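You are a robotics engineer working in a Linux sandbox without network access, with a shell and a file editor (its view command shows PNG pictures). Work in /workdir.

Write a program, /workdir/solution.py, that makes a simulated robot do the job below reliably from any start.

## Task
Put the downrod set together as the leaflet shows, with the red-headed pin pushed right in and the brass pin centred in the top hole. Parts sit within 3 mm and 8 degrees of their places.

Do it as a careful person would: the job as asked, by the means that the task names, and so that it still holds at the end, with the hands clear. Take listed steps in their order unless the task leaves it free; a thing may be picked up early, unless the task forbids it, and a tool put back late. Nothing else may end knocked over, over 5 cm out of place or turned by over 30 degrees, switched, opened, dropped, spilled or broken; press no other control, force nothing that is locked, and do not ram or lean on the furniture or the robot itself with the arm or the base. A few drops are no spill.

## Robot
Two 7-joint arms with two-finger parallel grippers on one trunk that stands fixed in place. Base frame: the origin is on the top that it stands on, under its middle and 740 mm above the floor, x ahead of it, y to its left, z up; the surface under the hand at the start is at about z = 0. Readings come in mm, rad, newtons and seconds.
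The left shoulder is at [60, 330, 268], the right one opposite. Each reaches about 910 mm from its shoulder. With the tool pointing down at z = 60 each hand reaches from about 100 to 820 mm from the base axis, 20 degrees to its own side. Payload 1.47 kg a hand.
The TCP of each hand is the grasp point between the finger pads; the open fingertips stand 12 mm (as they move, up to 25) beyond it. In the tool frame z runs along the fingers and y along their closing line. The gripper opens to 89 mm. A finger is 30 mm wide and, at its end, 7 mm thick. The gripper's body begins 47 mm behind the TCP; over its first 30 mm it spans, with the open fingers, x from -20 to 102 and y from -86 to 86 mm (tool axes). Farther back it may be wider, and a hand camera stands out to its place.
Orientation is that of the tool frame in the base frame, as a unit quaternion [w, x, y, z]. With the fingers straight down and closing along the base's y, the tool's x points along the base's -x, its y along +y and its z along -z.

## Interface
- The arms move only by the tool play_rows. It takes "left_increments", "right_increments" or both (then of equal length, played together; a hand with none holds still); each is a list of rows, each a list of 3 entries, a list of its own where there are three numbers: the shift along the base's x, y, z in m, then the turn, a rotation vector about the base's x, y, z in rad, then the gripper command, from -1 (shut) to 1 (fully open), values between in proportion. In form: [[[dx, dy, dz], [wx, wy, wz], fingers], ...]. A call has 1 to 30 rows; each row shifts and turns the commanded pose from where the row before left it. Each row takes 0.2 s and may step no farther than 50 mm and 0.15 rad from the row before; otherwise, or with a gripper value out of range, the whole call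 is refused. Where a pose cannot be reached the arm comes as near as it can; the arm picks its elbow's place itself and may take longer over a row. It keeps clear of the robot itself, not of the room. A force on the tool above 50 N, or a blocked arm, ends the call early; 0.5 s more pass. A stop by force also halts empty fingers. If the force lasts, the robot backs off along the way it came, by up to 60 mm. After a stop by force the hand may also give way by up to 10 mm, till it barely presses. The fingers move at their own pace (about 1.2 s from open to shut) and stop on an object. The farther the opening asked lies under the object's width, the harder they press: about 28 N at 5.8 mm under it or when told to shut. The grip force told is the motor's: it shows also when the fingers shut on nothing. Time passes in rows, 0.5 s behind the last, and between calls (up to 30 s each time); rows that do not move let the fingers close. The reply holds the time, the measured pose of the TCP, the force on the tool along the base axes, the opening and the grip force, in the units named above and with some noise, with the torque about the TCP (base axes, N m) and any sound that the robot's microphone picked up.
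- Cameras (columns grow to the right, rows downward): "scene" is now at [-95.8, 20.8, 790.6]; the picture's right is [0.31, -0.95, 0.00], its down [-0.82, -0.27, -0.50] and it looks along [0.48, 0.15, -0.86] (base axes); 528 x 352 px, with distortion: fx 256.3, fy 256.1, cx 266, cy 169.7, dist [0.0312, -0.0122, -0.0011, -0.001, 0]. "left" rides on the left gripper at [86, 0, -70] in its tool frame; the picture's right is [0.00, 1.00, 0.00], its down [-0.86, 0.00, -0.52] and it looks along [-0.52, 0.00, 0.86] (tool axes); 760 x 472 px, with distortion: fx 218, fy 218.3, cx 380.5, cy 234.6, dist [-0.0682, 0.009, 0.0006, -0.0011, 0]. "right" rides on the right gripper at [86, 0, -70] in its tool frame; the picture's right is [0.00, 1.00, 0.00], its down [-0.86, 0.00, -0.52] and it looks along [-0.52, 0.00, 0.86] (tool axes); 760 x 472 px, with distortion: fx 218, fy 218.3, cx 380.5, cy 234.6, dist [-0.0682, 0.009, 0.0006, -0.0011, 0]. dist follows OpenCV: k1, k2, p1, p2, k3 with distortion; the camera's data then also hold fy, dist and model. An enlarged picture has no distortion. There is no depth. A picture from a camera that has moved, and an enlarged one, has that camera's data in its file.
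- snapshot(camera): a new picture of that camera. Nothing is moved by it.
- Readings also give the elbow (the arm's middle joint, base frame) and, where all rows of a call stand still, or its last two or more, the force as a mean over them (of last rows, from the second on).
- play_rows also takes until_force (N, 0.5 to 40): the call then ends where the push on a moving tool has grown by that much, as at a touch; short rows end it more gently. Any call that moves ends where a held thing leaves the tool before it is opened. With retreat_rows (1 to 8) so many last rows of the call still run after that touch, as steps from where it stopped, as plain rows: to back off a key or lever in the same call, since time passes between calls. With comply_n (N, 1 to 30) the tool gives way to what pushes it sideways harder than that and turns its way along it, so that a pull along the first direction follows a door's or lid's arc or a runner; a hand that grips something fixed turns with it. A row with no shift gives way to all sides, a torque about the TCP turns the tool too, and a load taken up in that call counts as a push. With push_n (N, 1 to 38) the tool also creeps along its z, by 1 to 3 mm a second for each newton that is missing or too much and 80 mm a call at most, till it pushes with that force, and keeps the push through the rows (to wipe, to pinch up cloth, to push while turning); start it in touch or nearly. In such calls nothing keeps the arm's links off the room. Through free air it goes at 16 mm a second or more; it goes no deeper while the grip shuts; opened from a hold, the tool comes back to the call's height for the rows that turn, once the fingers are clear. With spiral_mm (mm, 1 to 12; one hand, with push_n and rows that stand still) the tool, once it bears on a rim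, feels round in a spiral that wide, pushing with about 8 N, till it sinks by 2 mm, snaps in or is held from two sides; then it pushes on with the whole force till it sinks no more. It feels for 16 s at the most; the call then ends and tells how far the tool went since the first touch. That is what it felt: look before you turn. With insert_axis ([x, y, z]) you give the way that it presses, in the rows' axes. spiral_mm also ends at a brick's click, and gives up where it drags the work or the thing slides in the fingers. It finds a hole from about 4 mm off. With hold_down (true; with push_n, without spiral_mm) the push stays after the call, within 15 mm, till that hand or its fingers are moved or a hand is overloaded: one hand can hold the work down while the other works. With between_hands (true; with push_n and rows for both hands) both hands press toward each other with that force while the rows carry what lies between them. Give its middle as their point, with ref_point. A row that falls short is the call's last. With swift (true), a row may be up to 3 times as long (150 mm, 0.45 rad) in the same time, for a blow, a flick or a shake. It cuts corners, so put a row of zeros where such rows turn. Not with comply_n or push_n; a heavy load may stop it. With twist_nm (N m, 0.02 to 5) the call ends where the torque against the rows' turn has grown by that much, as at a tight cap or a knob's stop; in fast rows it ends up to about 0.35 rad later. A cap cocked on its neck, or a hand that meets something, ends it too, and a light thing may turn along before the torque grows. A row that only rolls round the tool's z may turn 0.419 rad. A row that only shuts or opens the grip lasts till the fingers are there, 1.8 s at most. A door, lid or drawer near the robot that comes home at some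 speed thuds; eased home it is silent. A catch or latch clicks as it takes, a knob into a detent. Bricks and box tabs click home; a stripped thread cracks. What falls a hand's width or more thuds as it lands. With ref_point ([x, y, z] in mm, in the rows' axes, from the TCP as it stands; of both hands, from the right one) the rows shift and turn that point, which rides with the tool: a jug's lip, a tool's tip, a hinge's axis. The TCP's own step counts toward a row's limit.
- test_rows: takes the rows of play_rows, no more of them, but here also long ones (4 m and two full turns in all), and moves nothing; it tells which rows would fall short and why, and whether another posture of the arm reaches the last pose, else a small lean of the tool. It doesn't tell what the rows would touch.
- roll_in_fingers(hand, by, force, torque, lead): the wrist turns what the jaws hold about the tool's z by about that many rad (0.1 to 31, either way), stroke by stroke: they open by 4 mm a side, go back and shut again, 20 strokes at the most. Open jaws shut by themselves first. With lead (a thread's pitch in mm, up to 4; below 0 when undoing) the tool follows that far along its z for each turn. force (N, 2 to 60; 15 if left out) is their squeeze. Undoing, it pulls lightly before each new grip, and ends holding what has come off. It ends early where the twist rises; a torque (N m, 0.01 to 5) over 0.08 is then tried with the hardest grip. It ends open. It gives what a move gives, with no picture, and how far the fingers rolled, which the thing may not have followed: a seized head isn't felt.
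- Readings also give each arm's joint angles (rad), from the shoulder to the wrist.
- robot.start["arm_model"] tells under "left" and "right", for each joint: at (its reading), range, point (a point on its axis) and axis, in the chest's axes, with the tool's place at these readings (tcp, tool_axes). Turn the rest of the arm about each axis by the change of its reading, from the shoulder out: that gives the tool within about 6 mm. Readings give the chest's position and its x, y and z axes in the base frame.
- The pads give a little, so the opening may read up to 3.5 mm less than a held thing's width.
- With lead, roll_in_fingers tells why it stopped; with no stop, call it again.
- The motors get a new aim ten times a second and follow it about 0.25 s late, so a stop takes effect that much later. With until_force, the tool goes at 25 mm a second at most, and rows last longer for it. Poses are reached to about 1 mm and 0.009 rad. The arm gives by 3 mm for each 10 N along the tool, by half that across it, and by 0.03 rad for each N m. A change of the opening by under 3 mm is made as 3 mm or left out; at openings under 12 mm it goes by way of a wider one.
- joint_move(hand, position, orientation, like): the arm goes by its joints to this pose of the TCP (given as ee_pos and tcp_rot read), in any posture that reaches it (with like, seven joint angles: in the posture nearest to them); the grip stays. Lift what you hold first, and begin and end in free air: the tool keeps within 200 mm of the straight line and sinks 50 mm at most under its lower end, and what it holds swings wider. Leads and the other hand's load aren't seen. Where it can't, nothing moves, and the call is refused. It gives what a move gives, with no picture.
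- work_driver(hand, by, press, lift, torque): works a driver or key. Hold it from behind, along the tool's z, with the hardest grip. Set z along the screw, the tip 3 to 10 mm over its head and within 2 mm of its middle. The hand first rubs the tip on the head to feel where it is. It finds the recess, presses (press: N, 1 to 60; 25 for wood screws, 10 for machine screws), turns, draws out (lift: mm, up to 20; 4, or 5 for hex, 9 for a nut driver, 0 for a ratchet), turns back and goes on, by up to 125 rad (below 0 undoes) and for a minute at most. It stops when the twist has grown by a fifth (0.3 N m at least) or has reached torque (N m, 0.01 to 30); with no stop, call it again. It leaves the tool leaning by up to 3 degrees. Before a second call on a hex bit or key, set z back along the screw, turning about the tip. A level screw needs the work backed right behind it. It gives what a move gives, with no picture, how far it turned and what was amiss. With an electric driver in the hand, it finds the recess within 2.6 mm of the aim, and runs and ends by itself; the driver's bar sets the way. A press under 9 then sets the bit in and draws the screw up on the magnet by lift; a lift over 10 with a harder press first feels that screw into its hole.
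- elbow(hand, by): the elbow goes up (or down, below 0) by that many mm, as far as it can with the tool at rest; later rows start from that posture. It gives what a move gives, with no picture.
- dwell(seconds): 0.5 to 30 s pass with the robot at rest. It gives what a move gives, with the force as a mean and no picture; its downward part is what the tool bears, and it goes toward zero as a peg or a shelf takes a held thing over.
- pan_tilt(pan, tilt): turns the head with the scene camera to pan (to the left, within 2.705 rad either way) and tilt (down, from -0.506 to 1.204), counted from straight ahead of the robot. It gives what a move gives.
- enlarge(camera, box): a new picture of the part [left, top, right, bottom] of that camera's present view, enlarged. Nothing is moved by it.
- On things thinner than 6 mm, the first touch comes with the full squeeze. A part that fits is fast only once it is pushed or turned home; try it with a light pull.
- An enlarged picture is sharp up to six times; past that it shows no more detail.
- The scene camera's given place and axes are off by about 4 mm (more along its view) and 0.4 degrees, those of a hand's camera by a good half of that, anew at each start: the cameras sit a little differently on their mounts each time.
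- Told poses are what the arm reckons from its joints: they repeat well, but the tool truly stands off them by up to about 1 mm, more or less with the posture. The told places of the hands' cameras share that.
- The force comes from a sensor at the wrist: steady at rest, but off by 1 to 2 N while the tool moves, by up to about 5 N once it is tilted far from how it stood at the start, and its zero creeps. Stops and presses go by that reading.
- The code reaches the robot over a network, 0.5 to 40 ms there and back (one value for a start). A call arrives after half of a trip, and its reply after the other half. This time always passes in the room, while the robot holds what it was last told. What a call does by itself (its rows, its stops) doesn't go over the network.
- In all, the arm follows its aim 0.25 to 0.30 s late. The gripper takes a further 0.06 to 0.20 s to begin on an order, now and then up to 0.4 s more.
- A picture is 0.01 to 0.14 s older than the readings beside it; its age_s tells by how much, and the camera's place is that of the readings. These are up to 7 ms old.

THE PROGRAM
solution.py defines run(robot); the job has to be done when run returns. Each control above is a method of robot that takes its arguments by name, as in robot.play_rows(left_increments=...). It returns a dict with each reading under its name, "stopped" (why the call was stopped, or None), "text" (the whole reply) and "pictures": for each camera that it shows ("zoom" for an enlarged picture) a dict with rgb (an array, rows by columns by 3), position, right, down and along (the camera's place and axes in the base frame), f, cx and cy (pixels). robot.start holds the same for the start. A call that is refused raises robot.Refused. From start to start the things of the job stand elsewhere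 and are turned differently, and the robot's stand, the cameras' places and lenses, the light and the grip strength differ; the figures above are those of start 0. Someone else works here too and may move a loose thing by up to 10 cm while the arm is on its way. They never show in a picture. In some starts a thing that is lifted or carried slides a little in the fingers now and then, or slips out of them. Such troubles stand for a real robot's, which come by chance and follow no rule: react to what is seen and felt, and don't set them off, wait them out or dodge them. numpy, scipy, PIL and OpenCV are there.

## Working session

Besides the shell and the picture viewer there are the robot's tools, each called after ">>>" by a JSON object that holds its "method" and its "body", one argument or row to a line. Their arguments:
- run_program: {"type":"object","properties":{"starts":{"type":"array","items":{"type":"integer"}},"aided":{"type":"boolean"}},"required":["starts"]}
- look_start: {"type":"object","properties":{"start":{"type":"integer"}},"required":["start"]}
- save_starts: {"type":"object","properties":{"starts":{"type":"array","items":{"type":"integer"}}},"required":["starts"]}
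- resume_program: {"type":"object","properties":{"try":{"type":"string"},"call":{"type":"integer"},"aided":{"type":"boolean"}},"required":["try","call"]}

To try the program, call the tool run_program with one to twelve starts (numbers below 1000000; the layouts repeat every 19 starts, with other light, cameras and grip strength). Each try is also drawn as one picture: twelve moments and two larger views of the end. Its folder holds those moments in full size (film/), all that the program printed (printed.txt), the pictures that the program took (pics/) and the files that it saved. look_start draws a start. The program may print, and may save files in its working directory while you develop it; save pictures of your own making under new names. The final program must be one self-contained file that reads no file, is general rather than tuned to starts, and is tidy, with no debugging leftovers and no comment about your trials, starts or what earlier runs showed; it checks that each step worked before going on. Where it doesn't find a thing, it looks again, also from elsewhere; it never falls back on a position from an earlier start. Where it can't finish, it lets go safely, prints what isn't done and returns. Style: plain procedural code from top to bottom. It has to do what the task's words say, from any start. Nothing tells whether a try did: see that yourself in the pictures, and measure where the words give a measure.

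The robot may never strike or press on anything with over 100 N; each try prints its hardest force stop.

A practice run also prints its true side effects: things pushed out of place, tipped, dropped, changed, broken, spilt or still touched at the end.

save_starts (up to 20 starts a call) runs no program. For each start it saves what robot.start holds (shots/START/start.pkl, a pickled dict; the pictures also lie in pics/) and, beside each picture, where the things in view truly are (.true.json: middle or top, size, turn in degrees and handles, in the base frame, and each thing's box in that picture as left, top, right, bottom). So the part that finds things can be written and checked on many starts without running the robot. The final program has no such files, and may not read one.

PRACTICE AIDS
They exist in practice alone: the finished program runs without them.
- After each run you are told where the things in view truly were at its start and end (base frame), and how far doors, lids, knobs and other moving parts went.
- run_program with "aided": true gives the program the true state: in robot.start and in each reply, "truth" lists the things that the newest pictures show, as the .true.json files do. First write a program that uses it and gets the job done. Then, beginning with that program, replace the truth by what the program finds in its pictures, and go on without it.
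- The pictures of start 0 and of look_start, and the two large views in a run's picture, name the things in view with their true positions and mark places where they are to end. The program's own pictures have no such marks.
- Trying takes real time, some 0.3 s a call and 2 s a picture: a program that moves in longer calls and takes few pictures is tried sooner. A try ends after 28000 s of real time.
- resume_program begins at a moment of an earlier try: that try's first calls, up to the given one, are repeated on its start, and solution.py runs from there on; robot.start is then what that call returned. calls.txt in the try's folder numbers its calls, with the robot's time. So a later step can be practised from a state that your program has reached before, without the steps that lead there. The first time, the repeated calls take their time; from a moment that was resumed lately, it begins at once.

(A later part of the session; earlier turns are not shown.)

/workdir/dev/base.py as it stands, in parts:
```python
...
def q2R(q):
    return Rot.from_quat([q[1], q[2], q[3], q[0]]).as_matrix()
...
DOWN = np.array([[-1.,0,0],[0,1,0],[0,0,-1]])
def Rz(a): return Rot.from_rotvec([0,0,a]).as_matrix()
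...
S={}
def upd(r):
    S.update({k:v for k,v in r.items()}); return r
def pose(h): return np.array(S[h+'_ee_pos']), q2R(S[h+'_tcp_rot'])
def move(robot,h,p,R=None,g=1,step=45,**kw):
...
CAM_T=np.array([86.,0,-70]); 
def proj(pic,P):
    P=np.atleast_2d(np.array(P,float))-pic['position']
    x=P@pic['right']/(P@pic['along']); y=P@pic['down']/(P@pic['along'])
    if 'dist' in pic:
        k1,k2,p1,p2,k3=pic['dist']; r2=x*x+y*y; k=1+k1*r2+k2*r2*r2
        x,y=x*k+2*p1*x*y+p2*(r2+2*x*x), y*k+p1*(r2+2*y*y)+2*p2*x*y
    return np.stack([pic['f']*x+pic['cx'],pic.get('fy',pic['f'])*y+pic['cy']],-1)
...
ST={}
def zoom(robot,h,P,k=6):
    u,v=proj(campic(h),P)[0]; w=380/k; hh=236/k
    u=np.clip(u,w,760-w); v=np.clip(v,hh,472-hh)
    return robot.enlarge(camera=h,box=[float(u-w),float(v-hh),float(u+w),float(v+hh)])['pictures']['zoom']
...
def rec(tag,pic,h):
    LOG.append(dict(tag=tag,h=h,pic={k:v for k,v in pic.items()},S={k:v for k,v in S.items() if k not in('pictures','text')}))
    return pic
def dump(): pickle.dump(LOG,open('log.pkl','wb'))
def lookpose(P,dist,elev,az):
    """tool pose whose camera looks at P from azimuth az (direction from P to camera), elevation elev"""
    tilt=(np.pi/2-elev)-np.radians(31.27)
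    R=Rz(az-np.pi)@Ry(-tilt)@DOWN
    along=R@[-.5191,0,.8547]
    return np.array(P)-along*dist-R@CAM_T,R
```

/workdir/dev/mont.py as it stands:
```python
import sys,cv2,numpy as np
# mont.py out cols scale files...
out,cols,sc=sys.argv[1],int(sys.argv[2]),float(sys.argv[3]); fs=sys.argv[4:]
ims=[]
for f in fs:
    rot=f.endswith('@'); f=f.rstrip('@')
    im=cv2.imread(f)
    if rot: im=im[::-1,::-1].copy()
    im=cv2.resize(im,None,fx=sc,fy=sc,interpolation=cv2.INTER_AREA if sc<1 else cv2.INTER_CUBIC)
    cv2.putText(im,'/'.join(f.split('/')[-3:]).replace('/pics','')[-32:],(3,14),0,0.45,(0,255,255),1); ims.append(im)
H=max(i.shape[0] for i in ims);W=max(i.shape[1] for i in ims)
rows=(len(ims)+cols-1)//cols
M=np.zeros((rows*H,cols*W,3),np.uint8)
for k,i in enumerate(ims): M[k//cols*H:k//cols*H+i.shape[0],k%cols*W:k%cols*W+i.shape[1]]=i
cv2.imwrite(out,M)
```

>>> {"method": "run_program", "body": {
  "starts": [0],
  "aided": true
}}

```text
start 0: the program ran to its end; ended at 78 s after 77 calls; force stops 0; side effects: none; picture: runs/004_start0/film.png
truly, at the start (base frame, mm): motor coupling middle [408.0, 221.0, 18.0], turned -171.0 degrees; short downrod middle [370.0, 405.0, 73.0], turned -60.0 degrees; red-headed pin middle [428.0, 70.0, 5.0], turned -121.0 degrees; coupling cover middle [204.0, 430.0, 23.0], turned 135.0 degrees; trim ring middle [300.0, 315.0, 6.0], turned 62.0 degrees; ceiling cup middle [410.0, -83.0, 23.0], turned -43.0 degrees; hanger ball middle [190.0, 142.0, 15.0], turned -90.0 degrees; brass pin middle [302.0, 55.0, 6.0], turned -131.0 degrees; downrod leaflet middle [613.0, 196.0, 133.0], turned -93.0 degrees
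truly, at the end (base frame, mm): motor coupling middle [408.0, 221.0, 18.0], turned -171.0 degrees; short downrod middle [370.0, 405.0, 73.0], turned -60.0 degrees; red-headed pin middle [428.0, 70.0, 5.0], turned -121.0 degrees; coupling cover middle [204.0, 430.0, 23.0], turned 135.0 degrees; trim ring middle [300.0, 315.0, 6.0], turned 62.0 degrees; ceiling cup middle [410.0, -83.0, 23.0], turned -43.0 degrees; hanger ball middle [190.0, 142.0, 15.0], turned -90.0 degrees; brass pin middle [302.0, 55.0, 6.0], turned -131.0 degrees; downrod leaflet middle [613.0, 196.0, 133.0], turned -93.0 degrees
cup [377.1 -83.3 156.9] [ 86.72  -0.64 -69.98] [-5.193e-01 -6.000e-04  8.546e-01] [0.656, -0.127, 0.003, 2.396, 0.003, 0.876, -2.484]
cup [ 393.4 -112.1  156.9] [ 86.39   0.58 -69.58] [-0.5177 -0.0023  0.8556] [2.07, -0.784, -1.332, 2.346, -0.831, 1.192, -2.964]
cup [ 406.5 -111.1  200.7] [ 86.52   0.96 -69.91] [-0.5158 -0.0036  0.8568] [2.782, -2.016, -0.744, 2.154, -1.569, 2.492, -3.058]
cup [ 403.8 -109.8  200.7] [ 86.17   1.01 -69.81] [-0.516  -0.0029  0.8565] [2.782, -2.016, -0.747, 2.159, -1.564, 2.491, -3.056]
cup [ 347.6 -190.1  153.3] [ 86.85   0.52 -70.38] [-0.5178 -0.0021  0.8555] [1.358, -2.019, -1.361, 2.936, -1.518, 1.466, -3.061]
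ring [267.3 315.6 134.2] [ 86.59  -0.64 -69.66] [-0.5191 -0.0016  0.8547] [1.496, 0.881, -0.424, 1.068, 0.346, 1.255, -2.042]
ring [283.8 286.7 132.4] [ 87.13   0.38 -69.75] [-0.5167 -0.0015  0.8562] [1.37, 0.75, -0.225, 1.251, 0.169, 1.159, -3.051]
ring [300.6 286.2 199.3] [ 86.09   1.09 -69.79] [-0.5167 -0.0031  0.8562] [0.649, 1.386, 1.843, 0.981, -1.567, 1.906, -3.061]
ring [237.5 206.4 105.2] [ 86.7    0.4  -70.21] [-0.5175 -0.0013  0.8557] [-0.031, 1.703, 1.689, 2.25, -2.138, 1.499, -2.012]
ball [237.  206.7 198.7] [ 86.8    0.49 -70.16] [-0.5167 -0.0009  0.8561] [0.028, 1.611, 1.904, 2.192, -1.948, 1.616, -2.049]
ball [174.5 113.6 141.6] [ 86.62   0.5  -69.48] [-0.5176 -0.0018  0.8557] [0.105, 1.635, 1.92, 2.086, -1.442, 1.908, -1.984]
ball [204.4 113.  200.8] [ 85.8    1.17 -69.76] [-0.5167 -0.0021  0.8561] [0.288, 1.833, 2.243, 1.972, -1.576, 2.286, -3.063]
ball [127.4  33.4 114.6] [ 86.89   0.44 -70.21] [-0.5166 -0.0026  0.8562] [-0.365, 1.672, 1.778, 2.894, -1.979, 1.646, -1.728]
coup [375.5 221.9 145.7] [ 86.88  -0.39 -69.55] [-0.5192 -0.0017  0.8546] [0.314, 1.454, 1.768, 1.288, -1.508, 1.789, -1.518]
coup [391.5 192.4 144.8] [ 86.89   0.51 -69.88] [-0.5179 -0.0025  0.8555] [0.215, 1.482, 1.803, 1.386, -1.52, 1.813, -2.571]
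coup [404.5 192.5 200.2] [ 86.2    0.88 -69.57] [-0.5166 -0.0029  0.8562] [0.269, 1.396, 1.854, 1.25, -1.487, 1.892, -3.054]
coup [345.5 112.9 117.2] [ 87.36   0.34 -70.  ] [-5.172e-01 -4.000e-04  8.558e-01] [-0.464, 1.702, 1.689, 2.375, -2.014, 1.358, -2.281]
```

```bash
cd /workdir; ls runs/004_start0 runs/004_start0/pics/*.png | tr '\n' ' '; cd runs/004_start0/pics;  f=($(ls *_zoom.png)); python3 /workdir/dev/mont.py /workdir/pics/m1.png 2 1 ${f[4]}@ ${f[8]}@ ${f[12]}@ ${f[16]}@
```

```text
runs/004_start0/pics/000_left.png runs/004_start0/pics/000_right.png runs/004_start0/pics/000_scene.png runs/004_start0/pics/006_zoom.png runs/004_start0/pics/010_zoom.png runs/004_start0/pics/015_zoom.png runs/004_start0/pics/019_zoom.png runs/004_start0/pics/024_zoom.png runs/004_start0/pics/031_zoom.png runs/004_start0/pics/036_zoom.png runs/004_start0/pics/041_zoom.png runs/004_start0/pics/045_zoom.png runs/004_start0/pics/052_zoom.png runs/004_start0/pics/057_zoom.png runs/004_start0/pics/062_zoom.png runs/004_start0/pics/067_zoom.png runs/004_start0/pics/074_zoom.png runs/004_start0/pics/079_zoom.png runs/004_start0/pics/083_zoom.png runs/004_start0/pics/088_zoom.png  runs/004_start0: calls.txt film film.png log.pkl pics printed.txt solution.py 
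```

View /workdir/pics/m1.png

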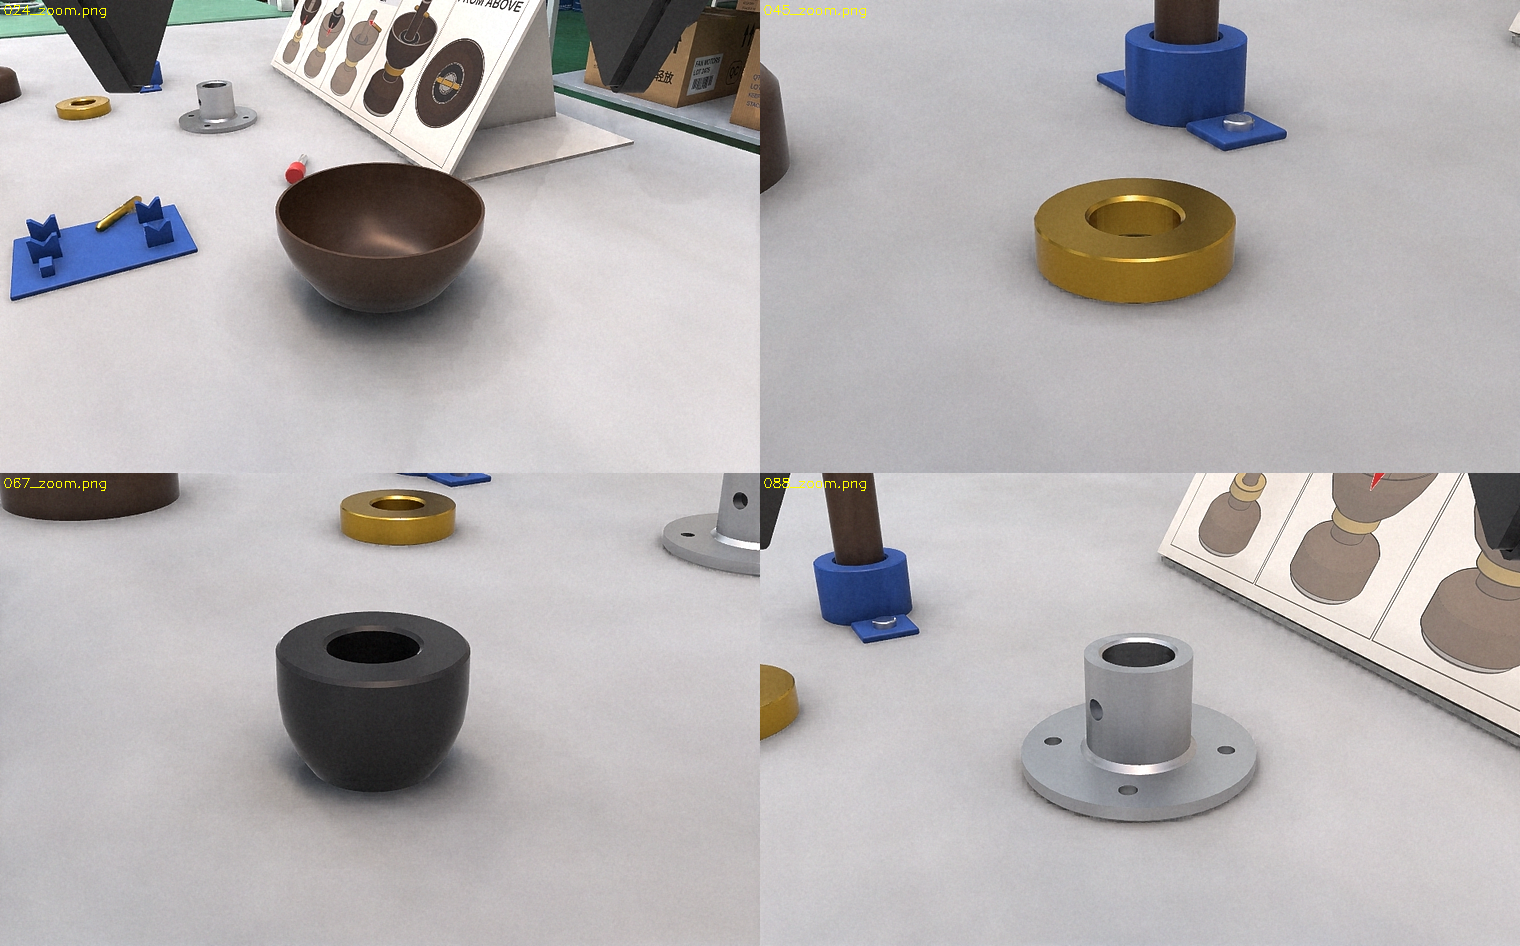

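```bash
cd /workdir; cat dev/base.py > solution.py; cat >> solution.py <<'EOF'
def run(robot):
    upd(robot.start); ST.update(robot.start)
    def shot(h,tag,P,k):
        p=rec(tag,zoom(robot,h,P,k),h); t,R=pose(h)
        print(tag,t,S[h+'_joint angles'],S['left_grip_width'])
    move(robot,'right',[330,-100,343])
    # cover and rod with the left hand
    h='left'
    for name,P,k,views in (('rod',[370,405,135],6,((200,59,120),(200,59,300),(230,30,300),(200,59,250))),('cover',[204,430,25],3.2,((230,59,0),(230,59,70),(230,59,-70),(300,25,30)))):
        for d,e,az in views:
            p,R=lookpose(P,d,np.radians(e),np.radians(az))
            move(robot,h,[*pose(h)[0][:2],300])
            t,R0=pose(h); c0=np.arctan2(R0[1,0],R0[0,0]); b0=np.arctan2(t[1]-330,t[0]-60); b1=np.arctan2(p[1]-330,p[0]-60)
            w=lambda a:(a+np.pi)%(2*np.pi)-np.pi
            cm=(b0+b1)/2+(w(c0-b0)+w(np.radians(az)-b1))/2
            move(robot,h,[(p[0]+t[0])/2,(p[1]+t[1])/2,300],Rz(cm-np.pi)@DOWN)
            move(robot,h,[p[0],p[1],300],R); move(robot,h,p,R)
            shot(h,name,P,k)
    move(robot,h,[*pose(h)[0][:2],300])
    move(robot,h,[330,250,300],Rz(np.pi)@DOWN)
    move(robot,h,[330,200,200],Rz(np.pi)@DOWN)
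    P=np.array([330,200,230.])
    p,R=lookpose(P,330,np.radians(0),np.radians(270))
    move(robot,'right',[330,-100,343],Rz(np.pi/2)@DOWN)
    move(robot,'right',p,R)
    shot('right','gside',P,1.5)
    shot('right','gside',[330,200,200],5)
    move(robot,'left',[330,200,200],g=-1); robot.dwell(seconds=1.5); move(robot,'left',[330,200,200],g=-1)
    shot('right','gside',[330,200,200],5)
    move(robot,'left',[330,200,200],Rz(-np.pi/2)@DOWN,g=-1)
    shot('right','gfront',P,1.5)
    shot('right','gfront',[330,200,200],4)
    for g in (-0.5,0,0.5,1):
        for i in range(2): upd(robot.play_rows(left_increments=[[[0,0,0],[0,0,0],g]]*3))
        shot('right','gfront',[330,200,200],4)
    dump()
EOF
```

```text
(no output)
```

>>> {"method": "run_program", "body": {
  "starts": [0],
  "aided": true
}}

```text
start 0: the program ran to its end; ended at 79 s after 67 calls; force stops 0; side effects: none; picture: runs/005_start0/film.png
truly, at the start (base frame, mm): motor coupling middle [408.0, 221.0, 18.0], turned -171.0 degrees; short downrod middle [370.0, 405.0, 73.0], turned -60.0 degrees; red-headed pin middle [428.0, 70.0, 5.0], turned -121.0 degrees; coupling cover middle [204.0, 430.0, 23.0], turned 135.0 degrees; trim ring middle [300.0, 315.0, 6.0], turned 62.0 degrees; ceiling cup middle [410.0, -83.0, 23.0], turned -43.0 degrees; hanger ball middle [190.0, 142.0, 15.0], turned -90.0 degrees; brass pin middle [302.0, 55.0, 6.0], turned -131.0 degrees; downrod leaflet middle [613.0, 196.0, 133.0], turned -93.0 degrees
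truly, at the end (base frame, mm): motor coupling middle [408.0, 221.0, 18.0], turned -171.0 degrees; short downrod middle [370.0, 405.0, 73.0], turned -60.0 degrees; red-headed pin middle [428.0, 70.0, 5.0], turned -121.0 degrees; coupling cover middle [204.0, 430.0, 23.0], turned 135.0 degrees; trim ring middle [300.0, 315.0, 6.0], turned 62.0 degrees; ceiling cup middle [410.0, -83.0, 23.0], turned -43.0 degrees; hanger ball middle [190.0, 142.0, 15.0], turned -90.0 degrees; brass pin middle [302.0, 55.0, 6.0], turned -131.0 degrees; downrod leaflet middle [613.0, 196.0, 133.0], turned -93.0 degrees
rod [361.2 420.3 236.3] [-0.298, -0.548, 0.009, 2.52, 0.0, 1.166, 1.812] 88.8
rod [378.8 390.1 235.7] [0.435, -0.597, -0.531, 2.482, -0.307, 1.203, -0.951] 88.8
rod [415.2 325.8 229.7] [0.515, -0.122, -0.257, 2.171, -0.38, 1.466, -0.667] 88.8
rod [364.4 389.  236.4] [0.604, -0.721, -0.658, 2.501, -0.424, 1.283, -1.707] 88.8
cover [236.2 429.7 150.7] [-0.195, -1.038, -0.337, 2.991, -0.314, 1.176, -0.25] 88.8
cover [214.4 460.3 151.7] [-0.593, -1.005, -0.115, 2.998, -0.108, 1.145, 0.614] 88.8
cover [214.6 398.9 151.6] [0.194, -1.393, -0.593, 3.028, -0.578, 1.487, -1.094] 88.8
cover [343.3 510.9 141.4] [-0.047, 0.18, -0.531, 2.112, 0.052, 1.464, -0.098] 88.8
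gside [328.7 -48.5 292. ] [2.368, -2.021, -0.841, 2.499, -1.326, 1.66, -3.058] 88.8
gside [328.7 -48.5 292. ] [2.368, -2.021, -0.841, 2.499, -1.326, 1.66, -3.058] 88.8
gside [328.8 -48.5 291.8] [2.368, -2.019, -0.841, 2.499, -1.326, 1.66, -3.058] 0.0
gfront [328.8 -48.5 291.8] [2.368, -2.019, -0.841, 2.498, -1.326, 1.66, -3.058] 0.0
gfront [328.8 -48.5 291.8] [2.368, -2.019, -0.841, 2.498, -1.326, 1.66, -3.058] 0.0
gfront [328.8 -48.5 291.8] [2.367, -2.019, -0.841, 2.499, -1.326, 1.66, -3.058] 22.0
gfront [328.8 -48.5 291.8] [2.367, -2.019, -0.841, 2.499, -1.326, 1.66, -3.058] 44.8
gfront [328.8 -48.5 291.8] [2.367, -2.019, -0.841, 2.499, -1.326, 1.66, -3.058] 66.8
gfront [328.8 -48.5 291.8] [2.367, -2.019, -0.841, 2.499, -1.326, 1.66, -3.058] 88.8
```

```bash
cd /workdir/runs/005_start0/pics;  f=($(ls *_zoom.png)); echo ${#f[@]}; python3 /workdir/dev/mont.py /workdir/pics/m1.png 3 0.7 ${f[0]}@ ${f[1]}@ ${f[2]}@ ${f[4]}@ ${f[7]}@ ${f[8]}@ ${f[9]}@ ${f[11]}@ ${f[12]}@
```

```text
17
```

View /workdir/pics/m1.png

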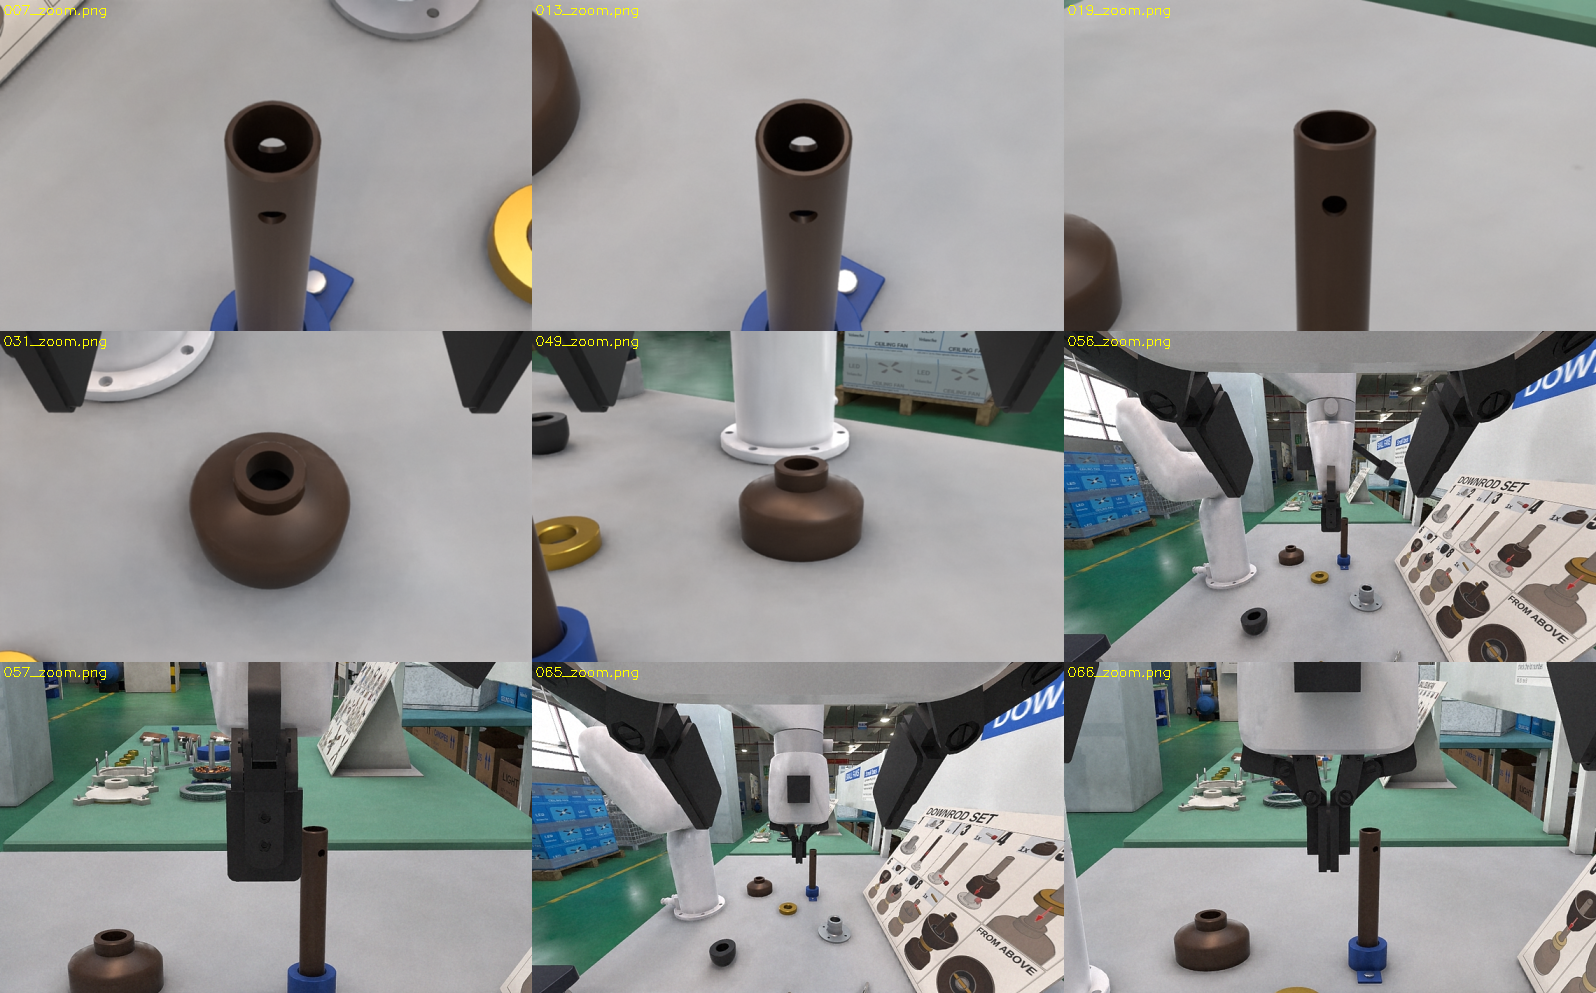

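```bash
cd /workdir; cat > dev/rect.py <<'EOF'
import sys; sys.path.insert(0,'/workdir/dev')
from base import *
def rect(pic,O,U,V,ur,vr,s,grid=10):
    us=np.arange(ur[0],ur[1],1/s); vs=np.arange(vr[1],vr[0],-1/s)
    uu,vv=np.meshgrid(us,vs); P=np.array(O,float)+uu[...,None]*np.array(U,float)+vv[...,None]*np.array(V,float)
    m=proj(pic,P.reshape(-1,3)).reshape(*uu.shape,2).astype(np.float32)
    im=cv2.remap(pic['rgb'],m[...,0],m[...,1],cv2.INTER_CUBIC)[...,::-1].copy()
    im=(255*(im/255.)**0.7).astype(np.uint8); o=im.copy()
    if grid:
        for u in range(int(np.ceil(ur[0]/grid))*grid,int(ur[1]),grid):
            x=int(round((u-ur[0])*s)); cv2.line(o,(x,0),(x,9999),(0,0,255) if u==0 else (255,255,0),1); cv2.putText(im,str(u),(x+1,10),0,0.33,(0,255,255),1); cv2.putText(o,str(u),(x+1,10),0,0.33,(0,255,255),1)
        for v in range(int(np.ceil(vr[0]/grid))*grid,int(vr[1]),grid):
            y=int(round((vr[1]-v)*s)); cv2.line(o,(0,y),(9999,y),(0,0,255) if v==0 else (255,255,0),1); cv2.putText(im,str(v),(1,y-1),0,0.33,(0,255,255),1); cv2.putText(o,str(v),(1,y-1),0,0.33,(0,255,255),1)
    return cv2.addWeighted(im,0.7,o,0.3,0)
def tile(ims,cols):
    H=max(i.shape[0] for i in ims);W=max(i.shape[1] for i in ims); rows=(len(ims)+cols-1)//cols
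    M=np.zeros((rows*H,cols*W,3),np.uint8)
    for k,i in enumerate(ims): M[k//cols*H:k//cols*H+i.shape[0],k%cols*W:k%cols*W+i.shape[1]]=i
    return M
EOF
python3 -c "
import sys; sys.path.insert(0,'dev')
from rect import *
L=pickle.load(open('runs/005_start0/log.pkl','rb'))
O=[330,200,200]
ims=[rect(L[8]['pic'],O,[1,0,0],[0,0,1],(-90,130),(-30,190),2.3,20), rect(L[11]['pic'],O,[1,0,0],[0,0,1],(-110,110),(-30,190),2.3,20),
rect(L[10]['pic'],O,[1,0,0],[0,0,1],(-50,50),(-30,70),5)]
for k in (12,14,16): ims.append(rect(L[k]['pic'],[330,200,200],[1,0,0],[0,0,1],(-20,80),(-30,70),5))
cv2.imwrite('pics/m1.png',tile(ims,3))
print(L[8]['S']['left_ee_pos'],L[11]['S']['left_ee_pos'])
"
```

```text
[330.7, 201.6, 199.5] [329.9, 199.2, 200.0]
```

View /workdir/pics/m1.png

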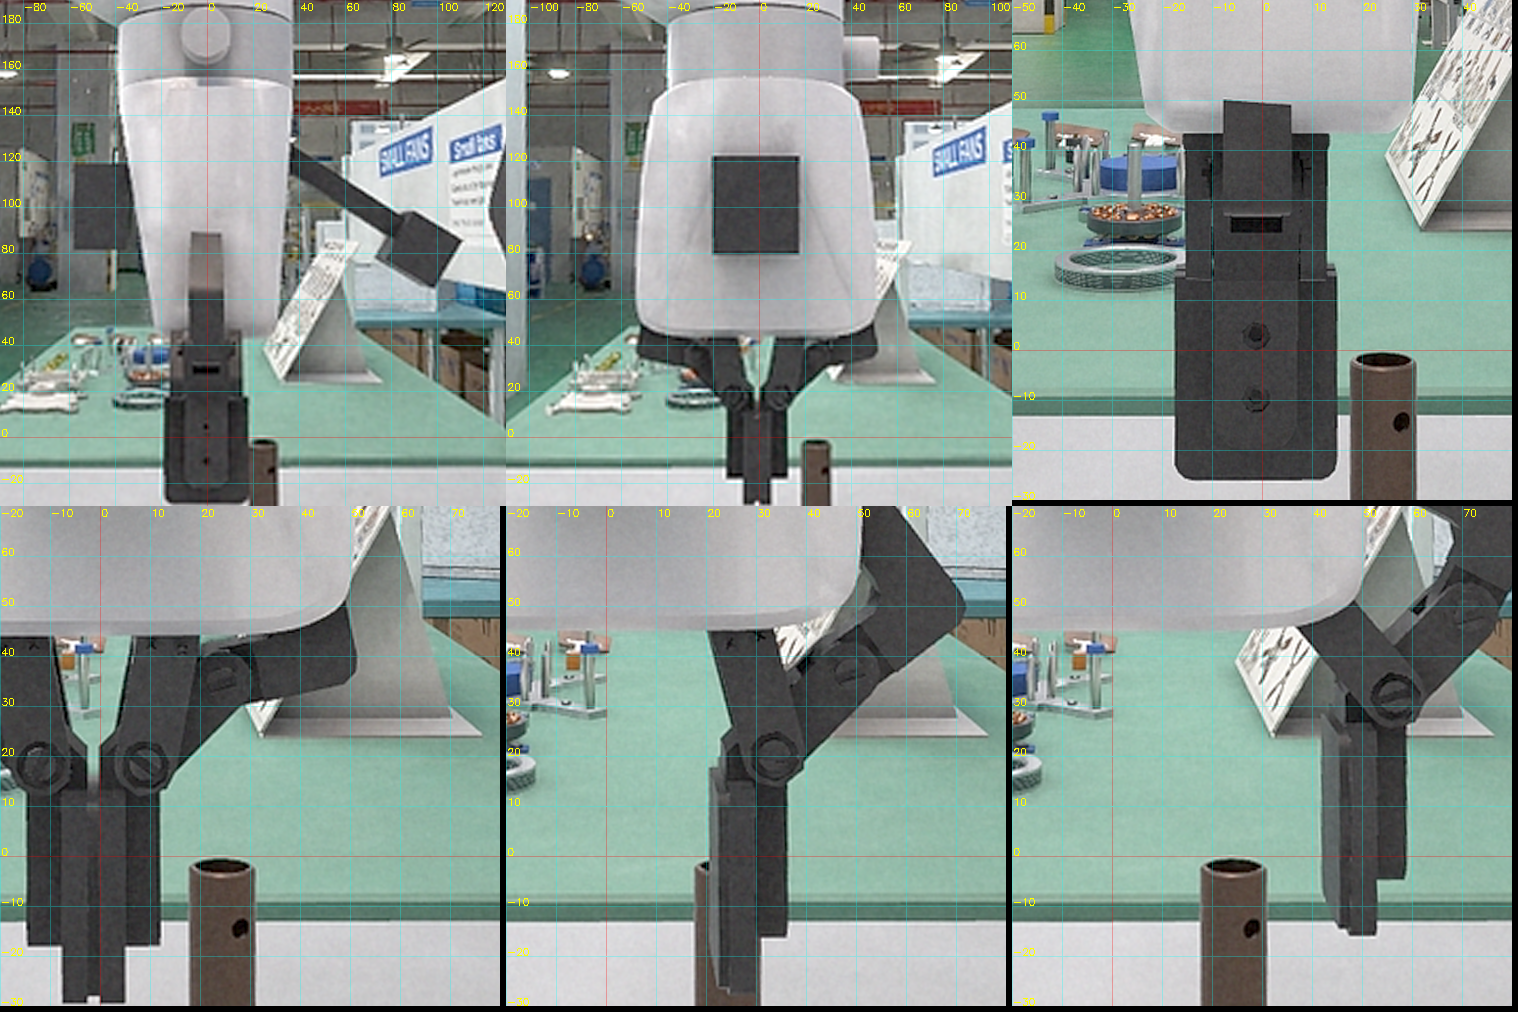

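```bash
cd /workdir; python3 -c "
import sys; sys.path.insert(0,'dev')
from rect import *
A=pickle.load(open('runs/004_start0/log.pkl','rb')); B=pickle.load(open('runs/005_start0/log.pkl','rb'))
def side(e,c,ur,vr,s):
    p=e['pic']; d=p['position'][:2]-c; d/=np.linalg.norm(d)
    return rect(p,[*c,0],[-d[1],d[0],0],[0,0,1],ur,vr,s,10)
ims=[side(A[16],np.array([408,221.]),(-42,42),(-20,50),6),side(A[12],np.array([190,142.]),(-42,42),(-20,50),6),side(A[8],np.array([300,315.]),(-42,42),(-20,50),6),
side(A[4],np.array([410,-83.]),(-56,56),(-20,73),4.5),side(B[7],np.array([204,430.]),(-50,50),(-25,58),5),side(B[2],np.array([370,405.]),(-28,28),(108,155),9)]
cv2.imwrite('pics/m1.png',tile(ims,3))
"
```

```text
(no output)
```

View /workdir/pics/m1.png

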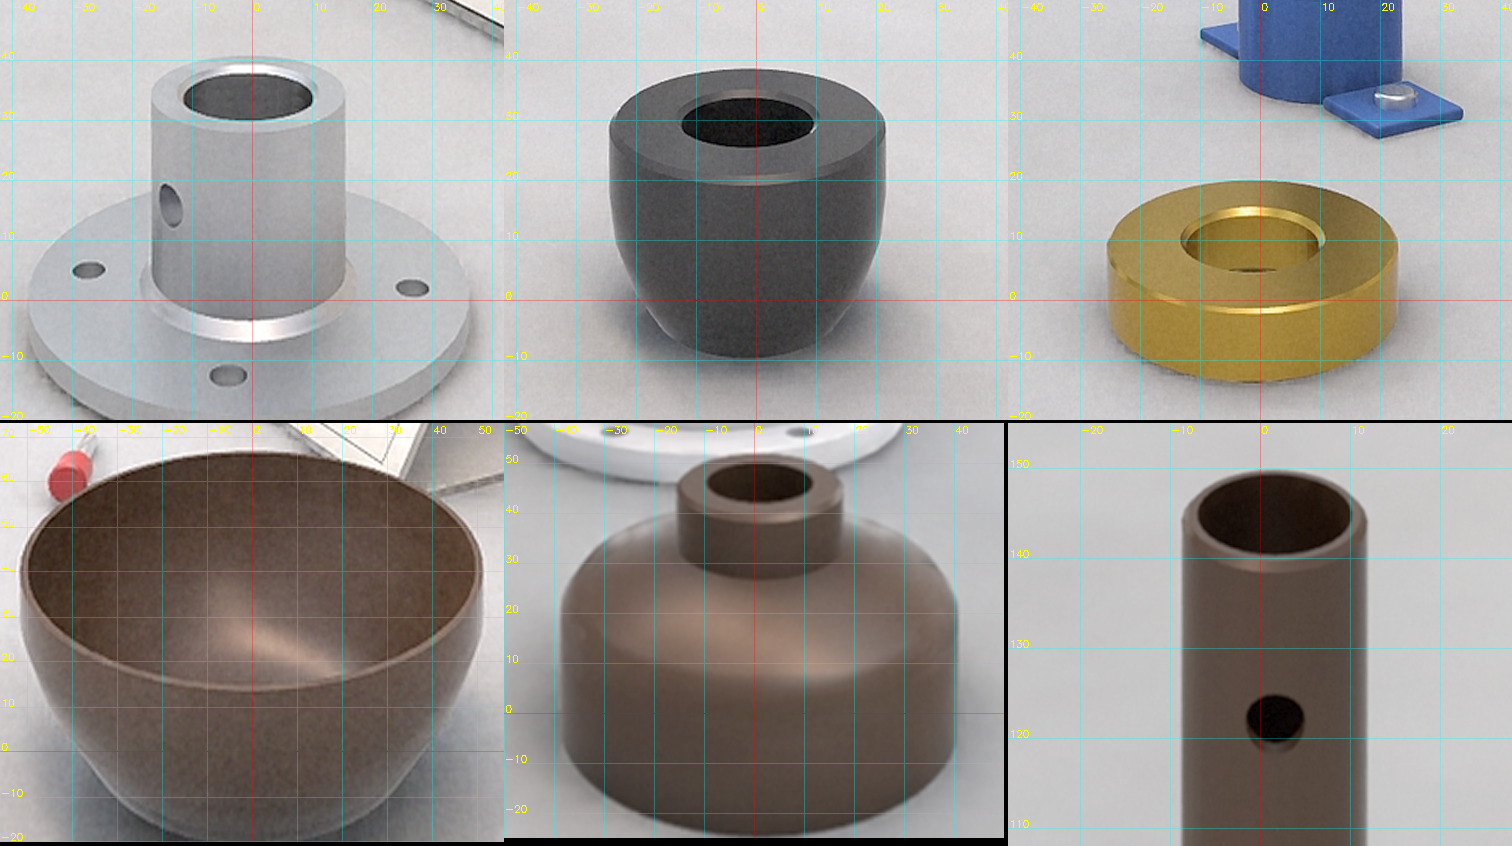

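```bash
cd /workdir; python3 -c "
import sys; sys.path.insert(0,'dev')
from rect import *
np.set_printoptions(precision=3,suppress=True,linewidth=200)
A=pickle.load(open('runs/004_start0/log.pkl','rb')); B=pickle.load(open('runs/005_start0/log.pkl','rb'))
for L,h in ((A,'right'),(B[:8],'left')):
    M=[];y=[]
    for e in L:
        R=q2R(e['S'][h+'_tcp_rot']); p=e['pic']; d=p['position']-e['S'][h+'_ee_pos']
        Rc=np.stack([p['right'],p['down'],p['along']],1)
        Rm=np.array([[0,1,0],[-.8555,0,-.5178],[-.5178,0,.8555]]).T
        w=Rot.from_matrix(Rc@Rm.T@R.T).as_rotvec()*1000
        print(d-R@CAM_T, w, R.T@w)
        M.append(np.hstack([R,np.eye(3)])); y.append(d)
    M=np.vstack(M);y=np.hstack(y); x=np.linalg.lstsq(M,y,rcond=None)[0]; print(x,(M@x-y).std())
"

```

```text
[-0.722 -0.641 -0.015] [-0.139 -1.739 -1.008] [ 0.133 -1.737  1.012]
[-0.698 -0.05  -0.417] [-1.04  -1.517 -1.463] [1.823 0.14  1.476]
[-0.987 -0.465 -0.095] [-2.559 -3.021 -1.688] [3.159 2.379 1.7  ]
[-1.014 -0.123 -0.196] [-2.152 -2.642 -1.108] [2.743 2.016 1.118]
[-0.918 -0.524 -0.153] [-1.875 -3.226 -0.632] [ 3.456 -0.022 -1.543]
[-0.583 -0.645 -0.343] [-0.578 -1.53  -2.203] [ 0.579 -1.531  2.202]
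[-0.891 -0.783 -0.249] [-2.121 -1.043  0.344] [ 1.97   1.307 -0.34 ]
[-1.086 -0.098 -0.207] [-1.305 -2.896 -1.244] [2.88  1.323 1.263]
[-0.696 -0.408 -0.215] [-1.038 -1.076 -0.714] [ 1.602  0.364 -0.212]
[-0.796 -0.408 -0.315] [-1.971 -0.833 -0.28 ] [ 1.572  1.292 -0.719]
[-0.743 -0.292 -0.513] [-1.022 -1.256 -0.934] [1.589 0.252 0.952]
[-1.11  -0.405 -0.235] [ 0.037 -2.603 -0.236] [2.281 1.252 0.243]
[-0.813 -0.526 -0.319] [-2.451 -1.562 -1.62 ] [ 3.039  1.351 -0.081]
[-0.881 -0.391 -0.443] [-1.952 -1.665 -0.159] [ 1.948 -1.67   0.16 ]
[-0.886 -0.514 -0.112] [-1.125 -2.149 -0.88 ] [ 2.421 -0.107  0.886]
[-0.898 -0.116 -0.427] [-1.693 -2.369 -1.422] [2.523 1.449 1.428]
[-0.859 -0.816 -0.746] [-1.167 -0.797  0.144] [ 0.983  0.615 -0.822]
[ 85.783  -0.048 -70.292  -0.956  -0.515  -0.606] 0.1643004877692353
[ 0.32  -1.133  0.396] [-0.755 -1.147 -1.125] [-0.612 -1.237  1.117]
[ 0.123 -0.391  0.651] [-2.475 -2.623 -0.954] [1.032 3.456 0.952]
[ 0.29  -0.499  0.377] [-0.981 -2.507 -1.044] [1.97  2.108 0.106]
[ 0.188 -0.197  0.563] [-1.527 -1.651 -1.111] [2.057 0.874 1.139]
[-0.019 -0.66   0.357] [-1.721 -1.83  -0.725] [-1.724  1.832  0.714]
[-0.409 -0.844  0.261] [-1.397 -3.09   0.66 ] [-3.38  -0.259 -0.67 ]
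[-0.07  -0.386  0.464] [-2.159 -2.681 -1.691] [1.775 2.937 1.711]
[ 0.176 -0.966  0.575] [-1.381 -3.316 -1.506] [-1.533  2.18   2.841]
[ 85.664  -0.061 -70.391   0.135  -0.703   0.037] 0.15337008373564104
```

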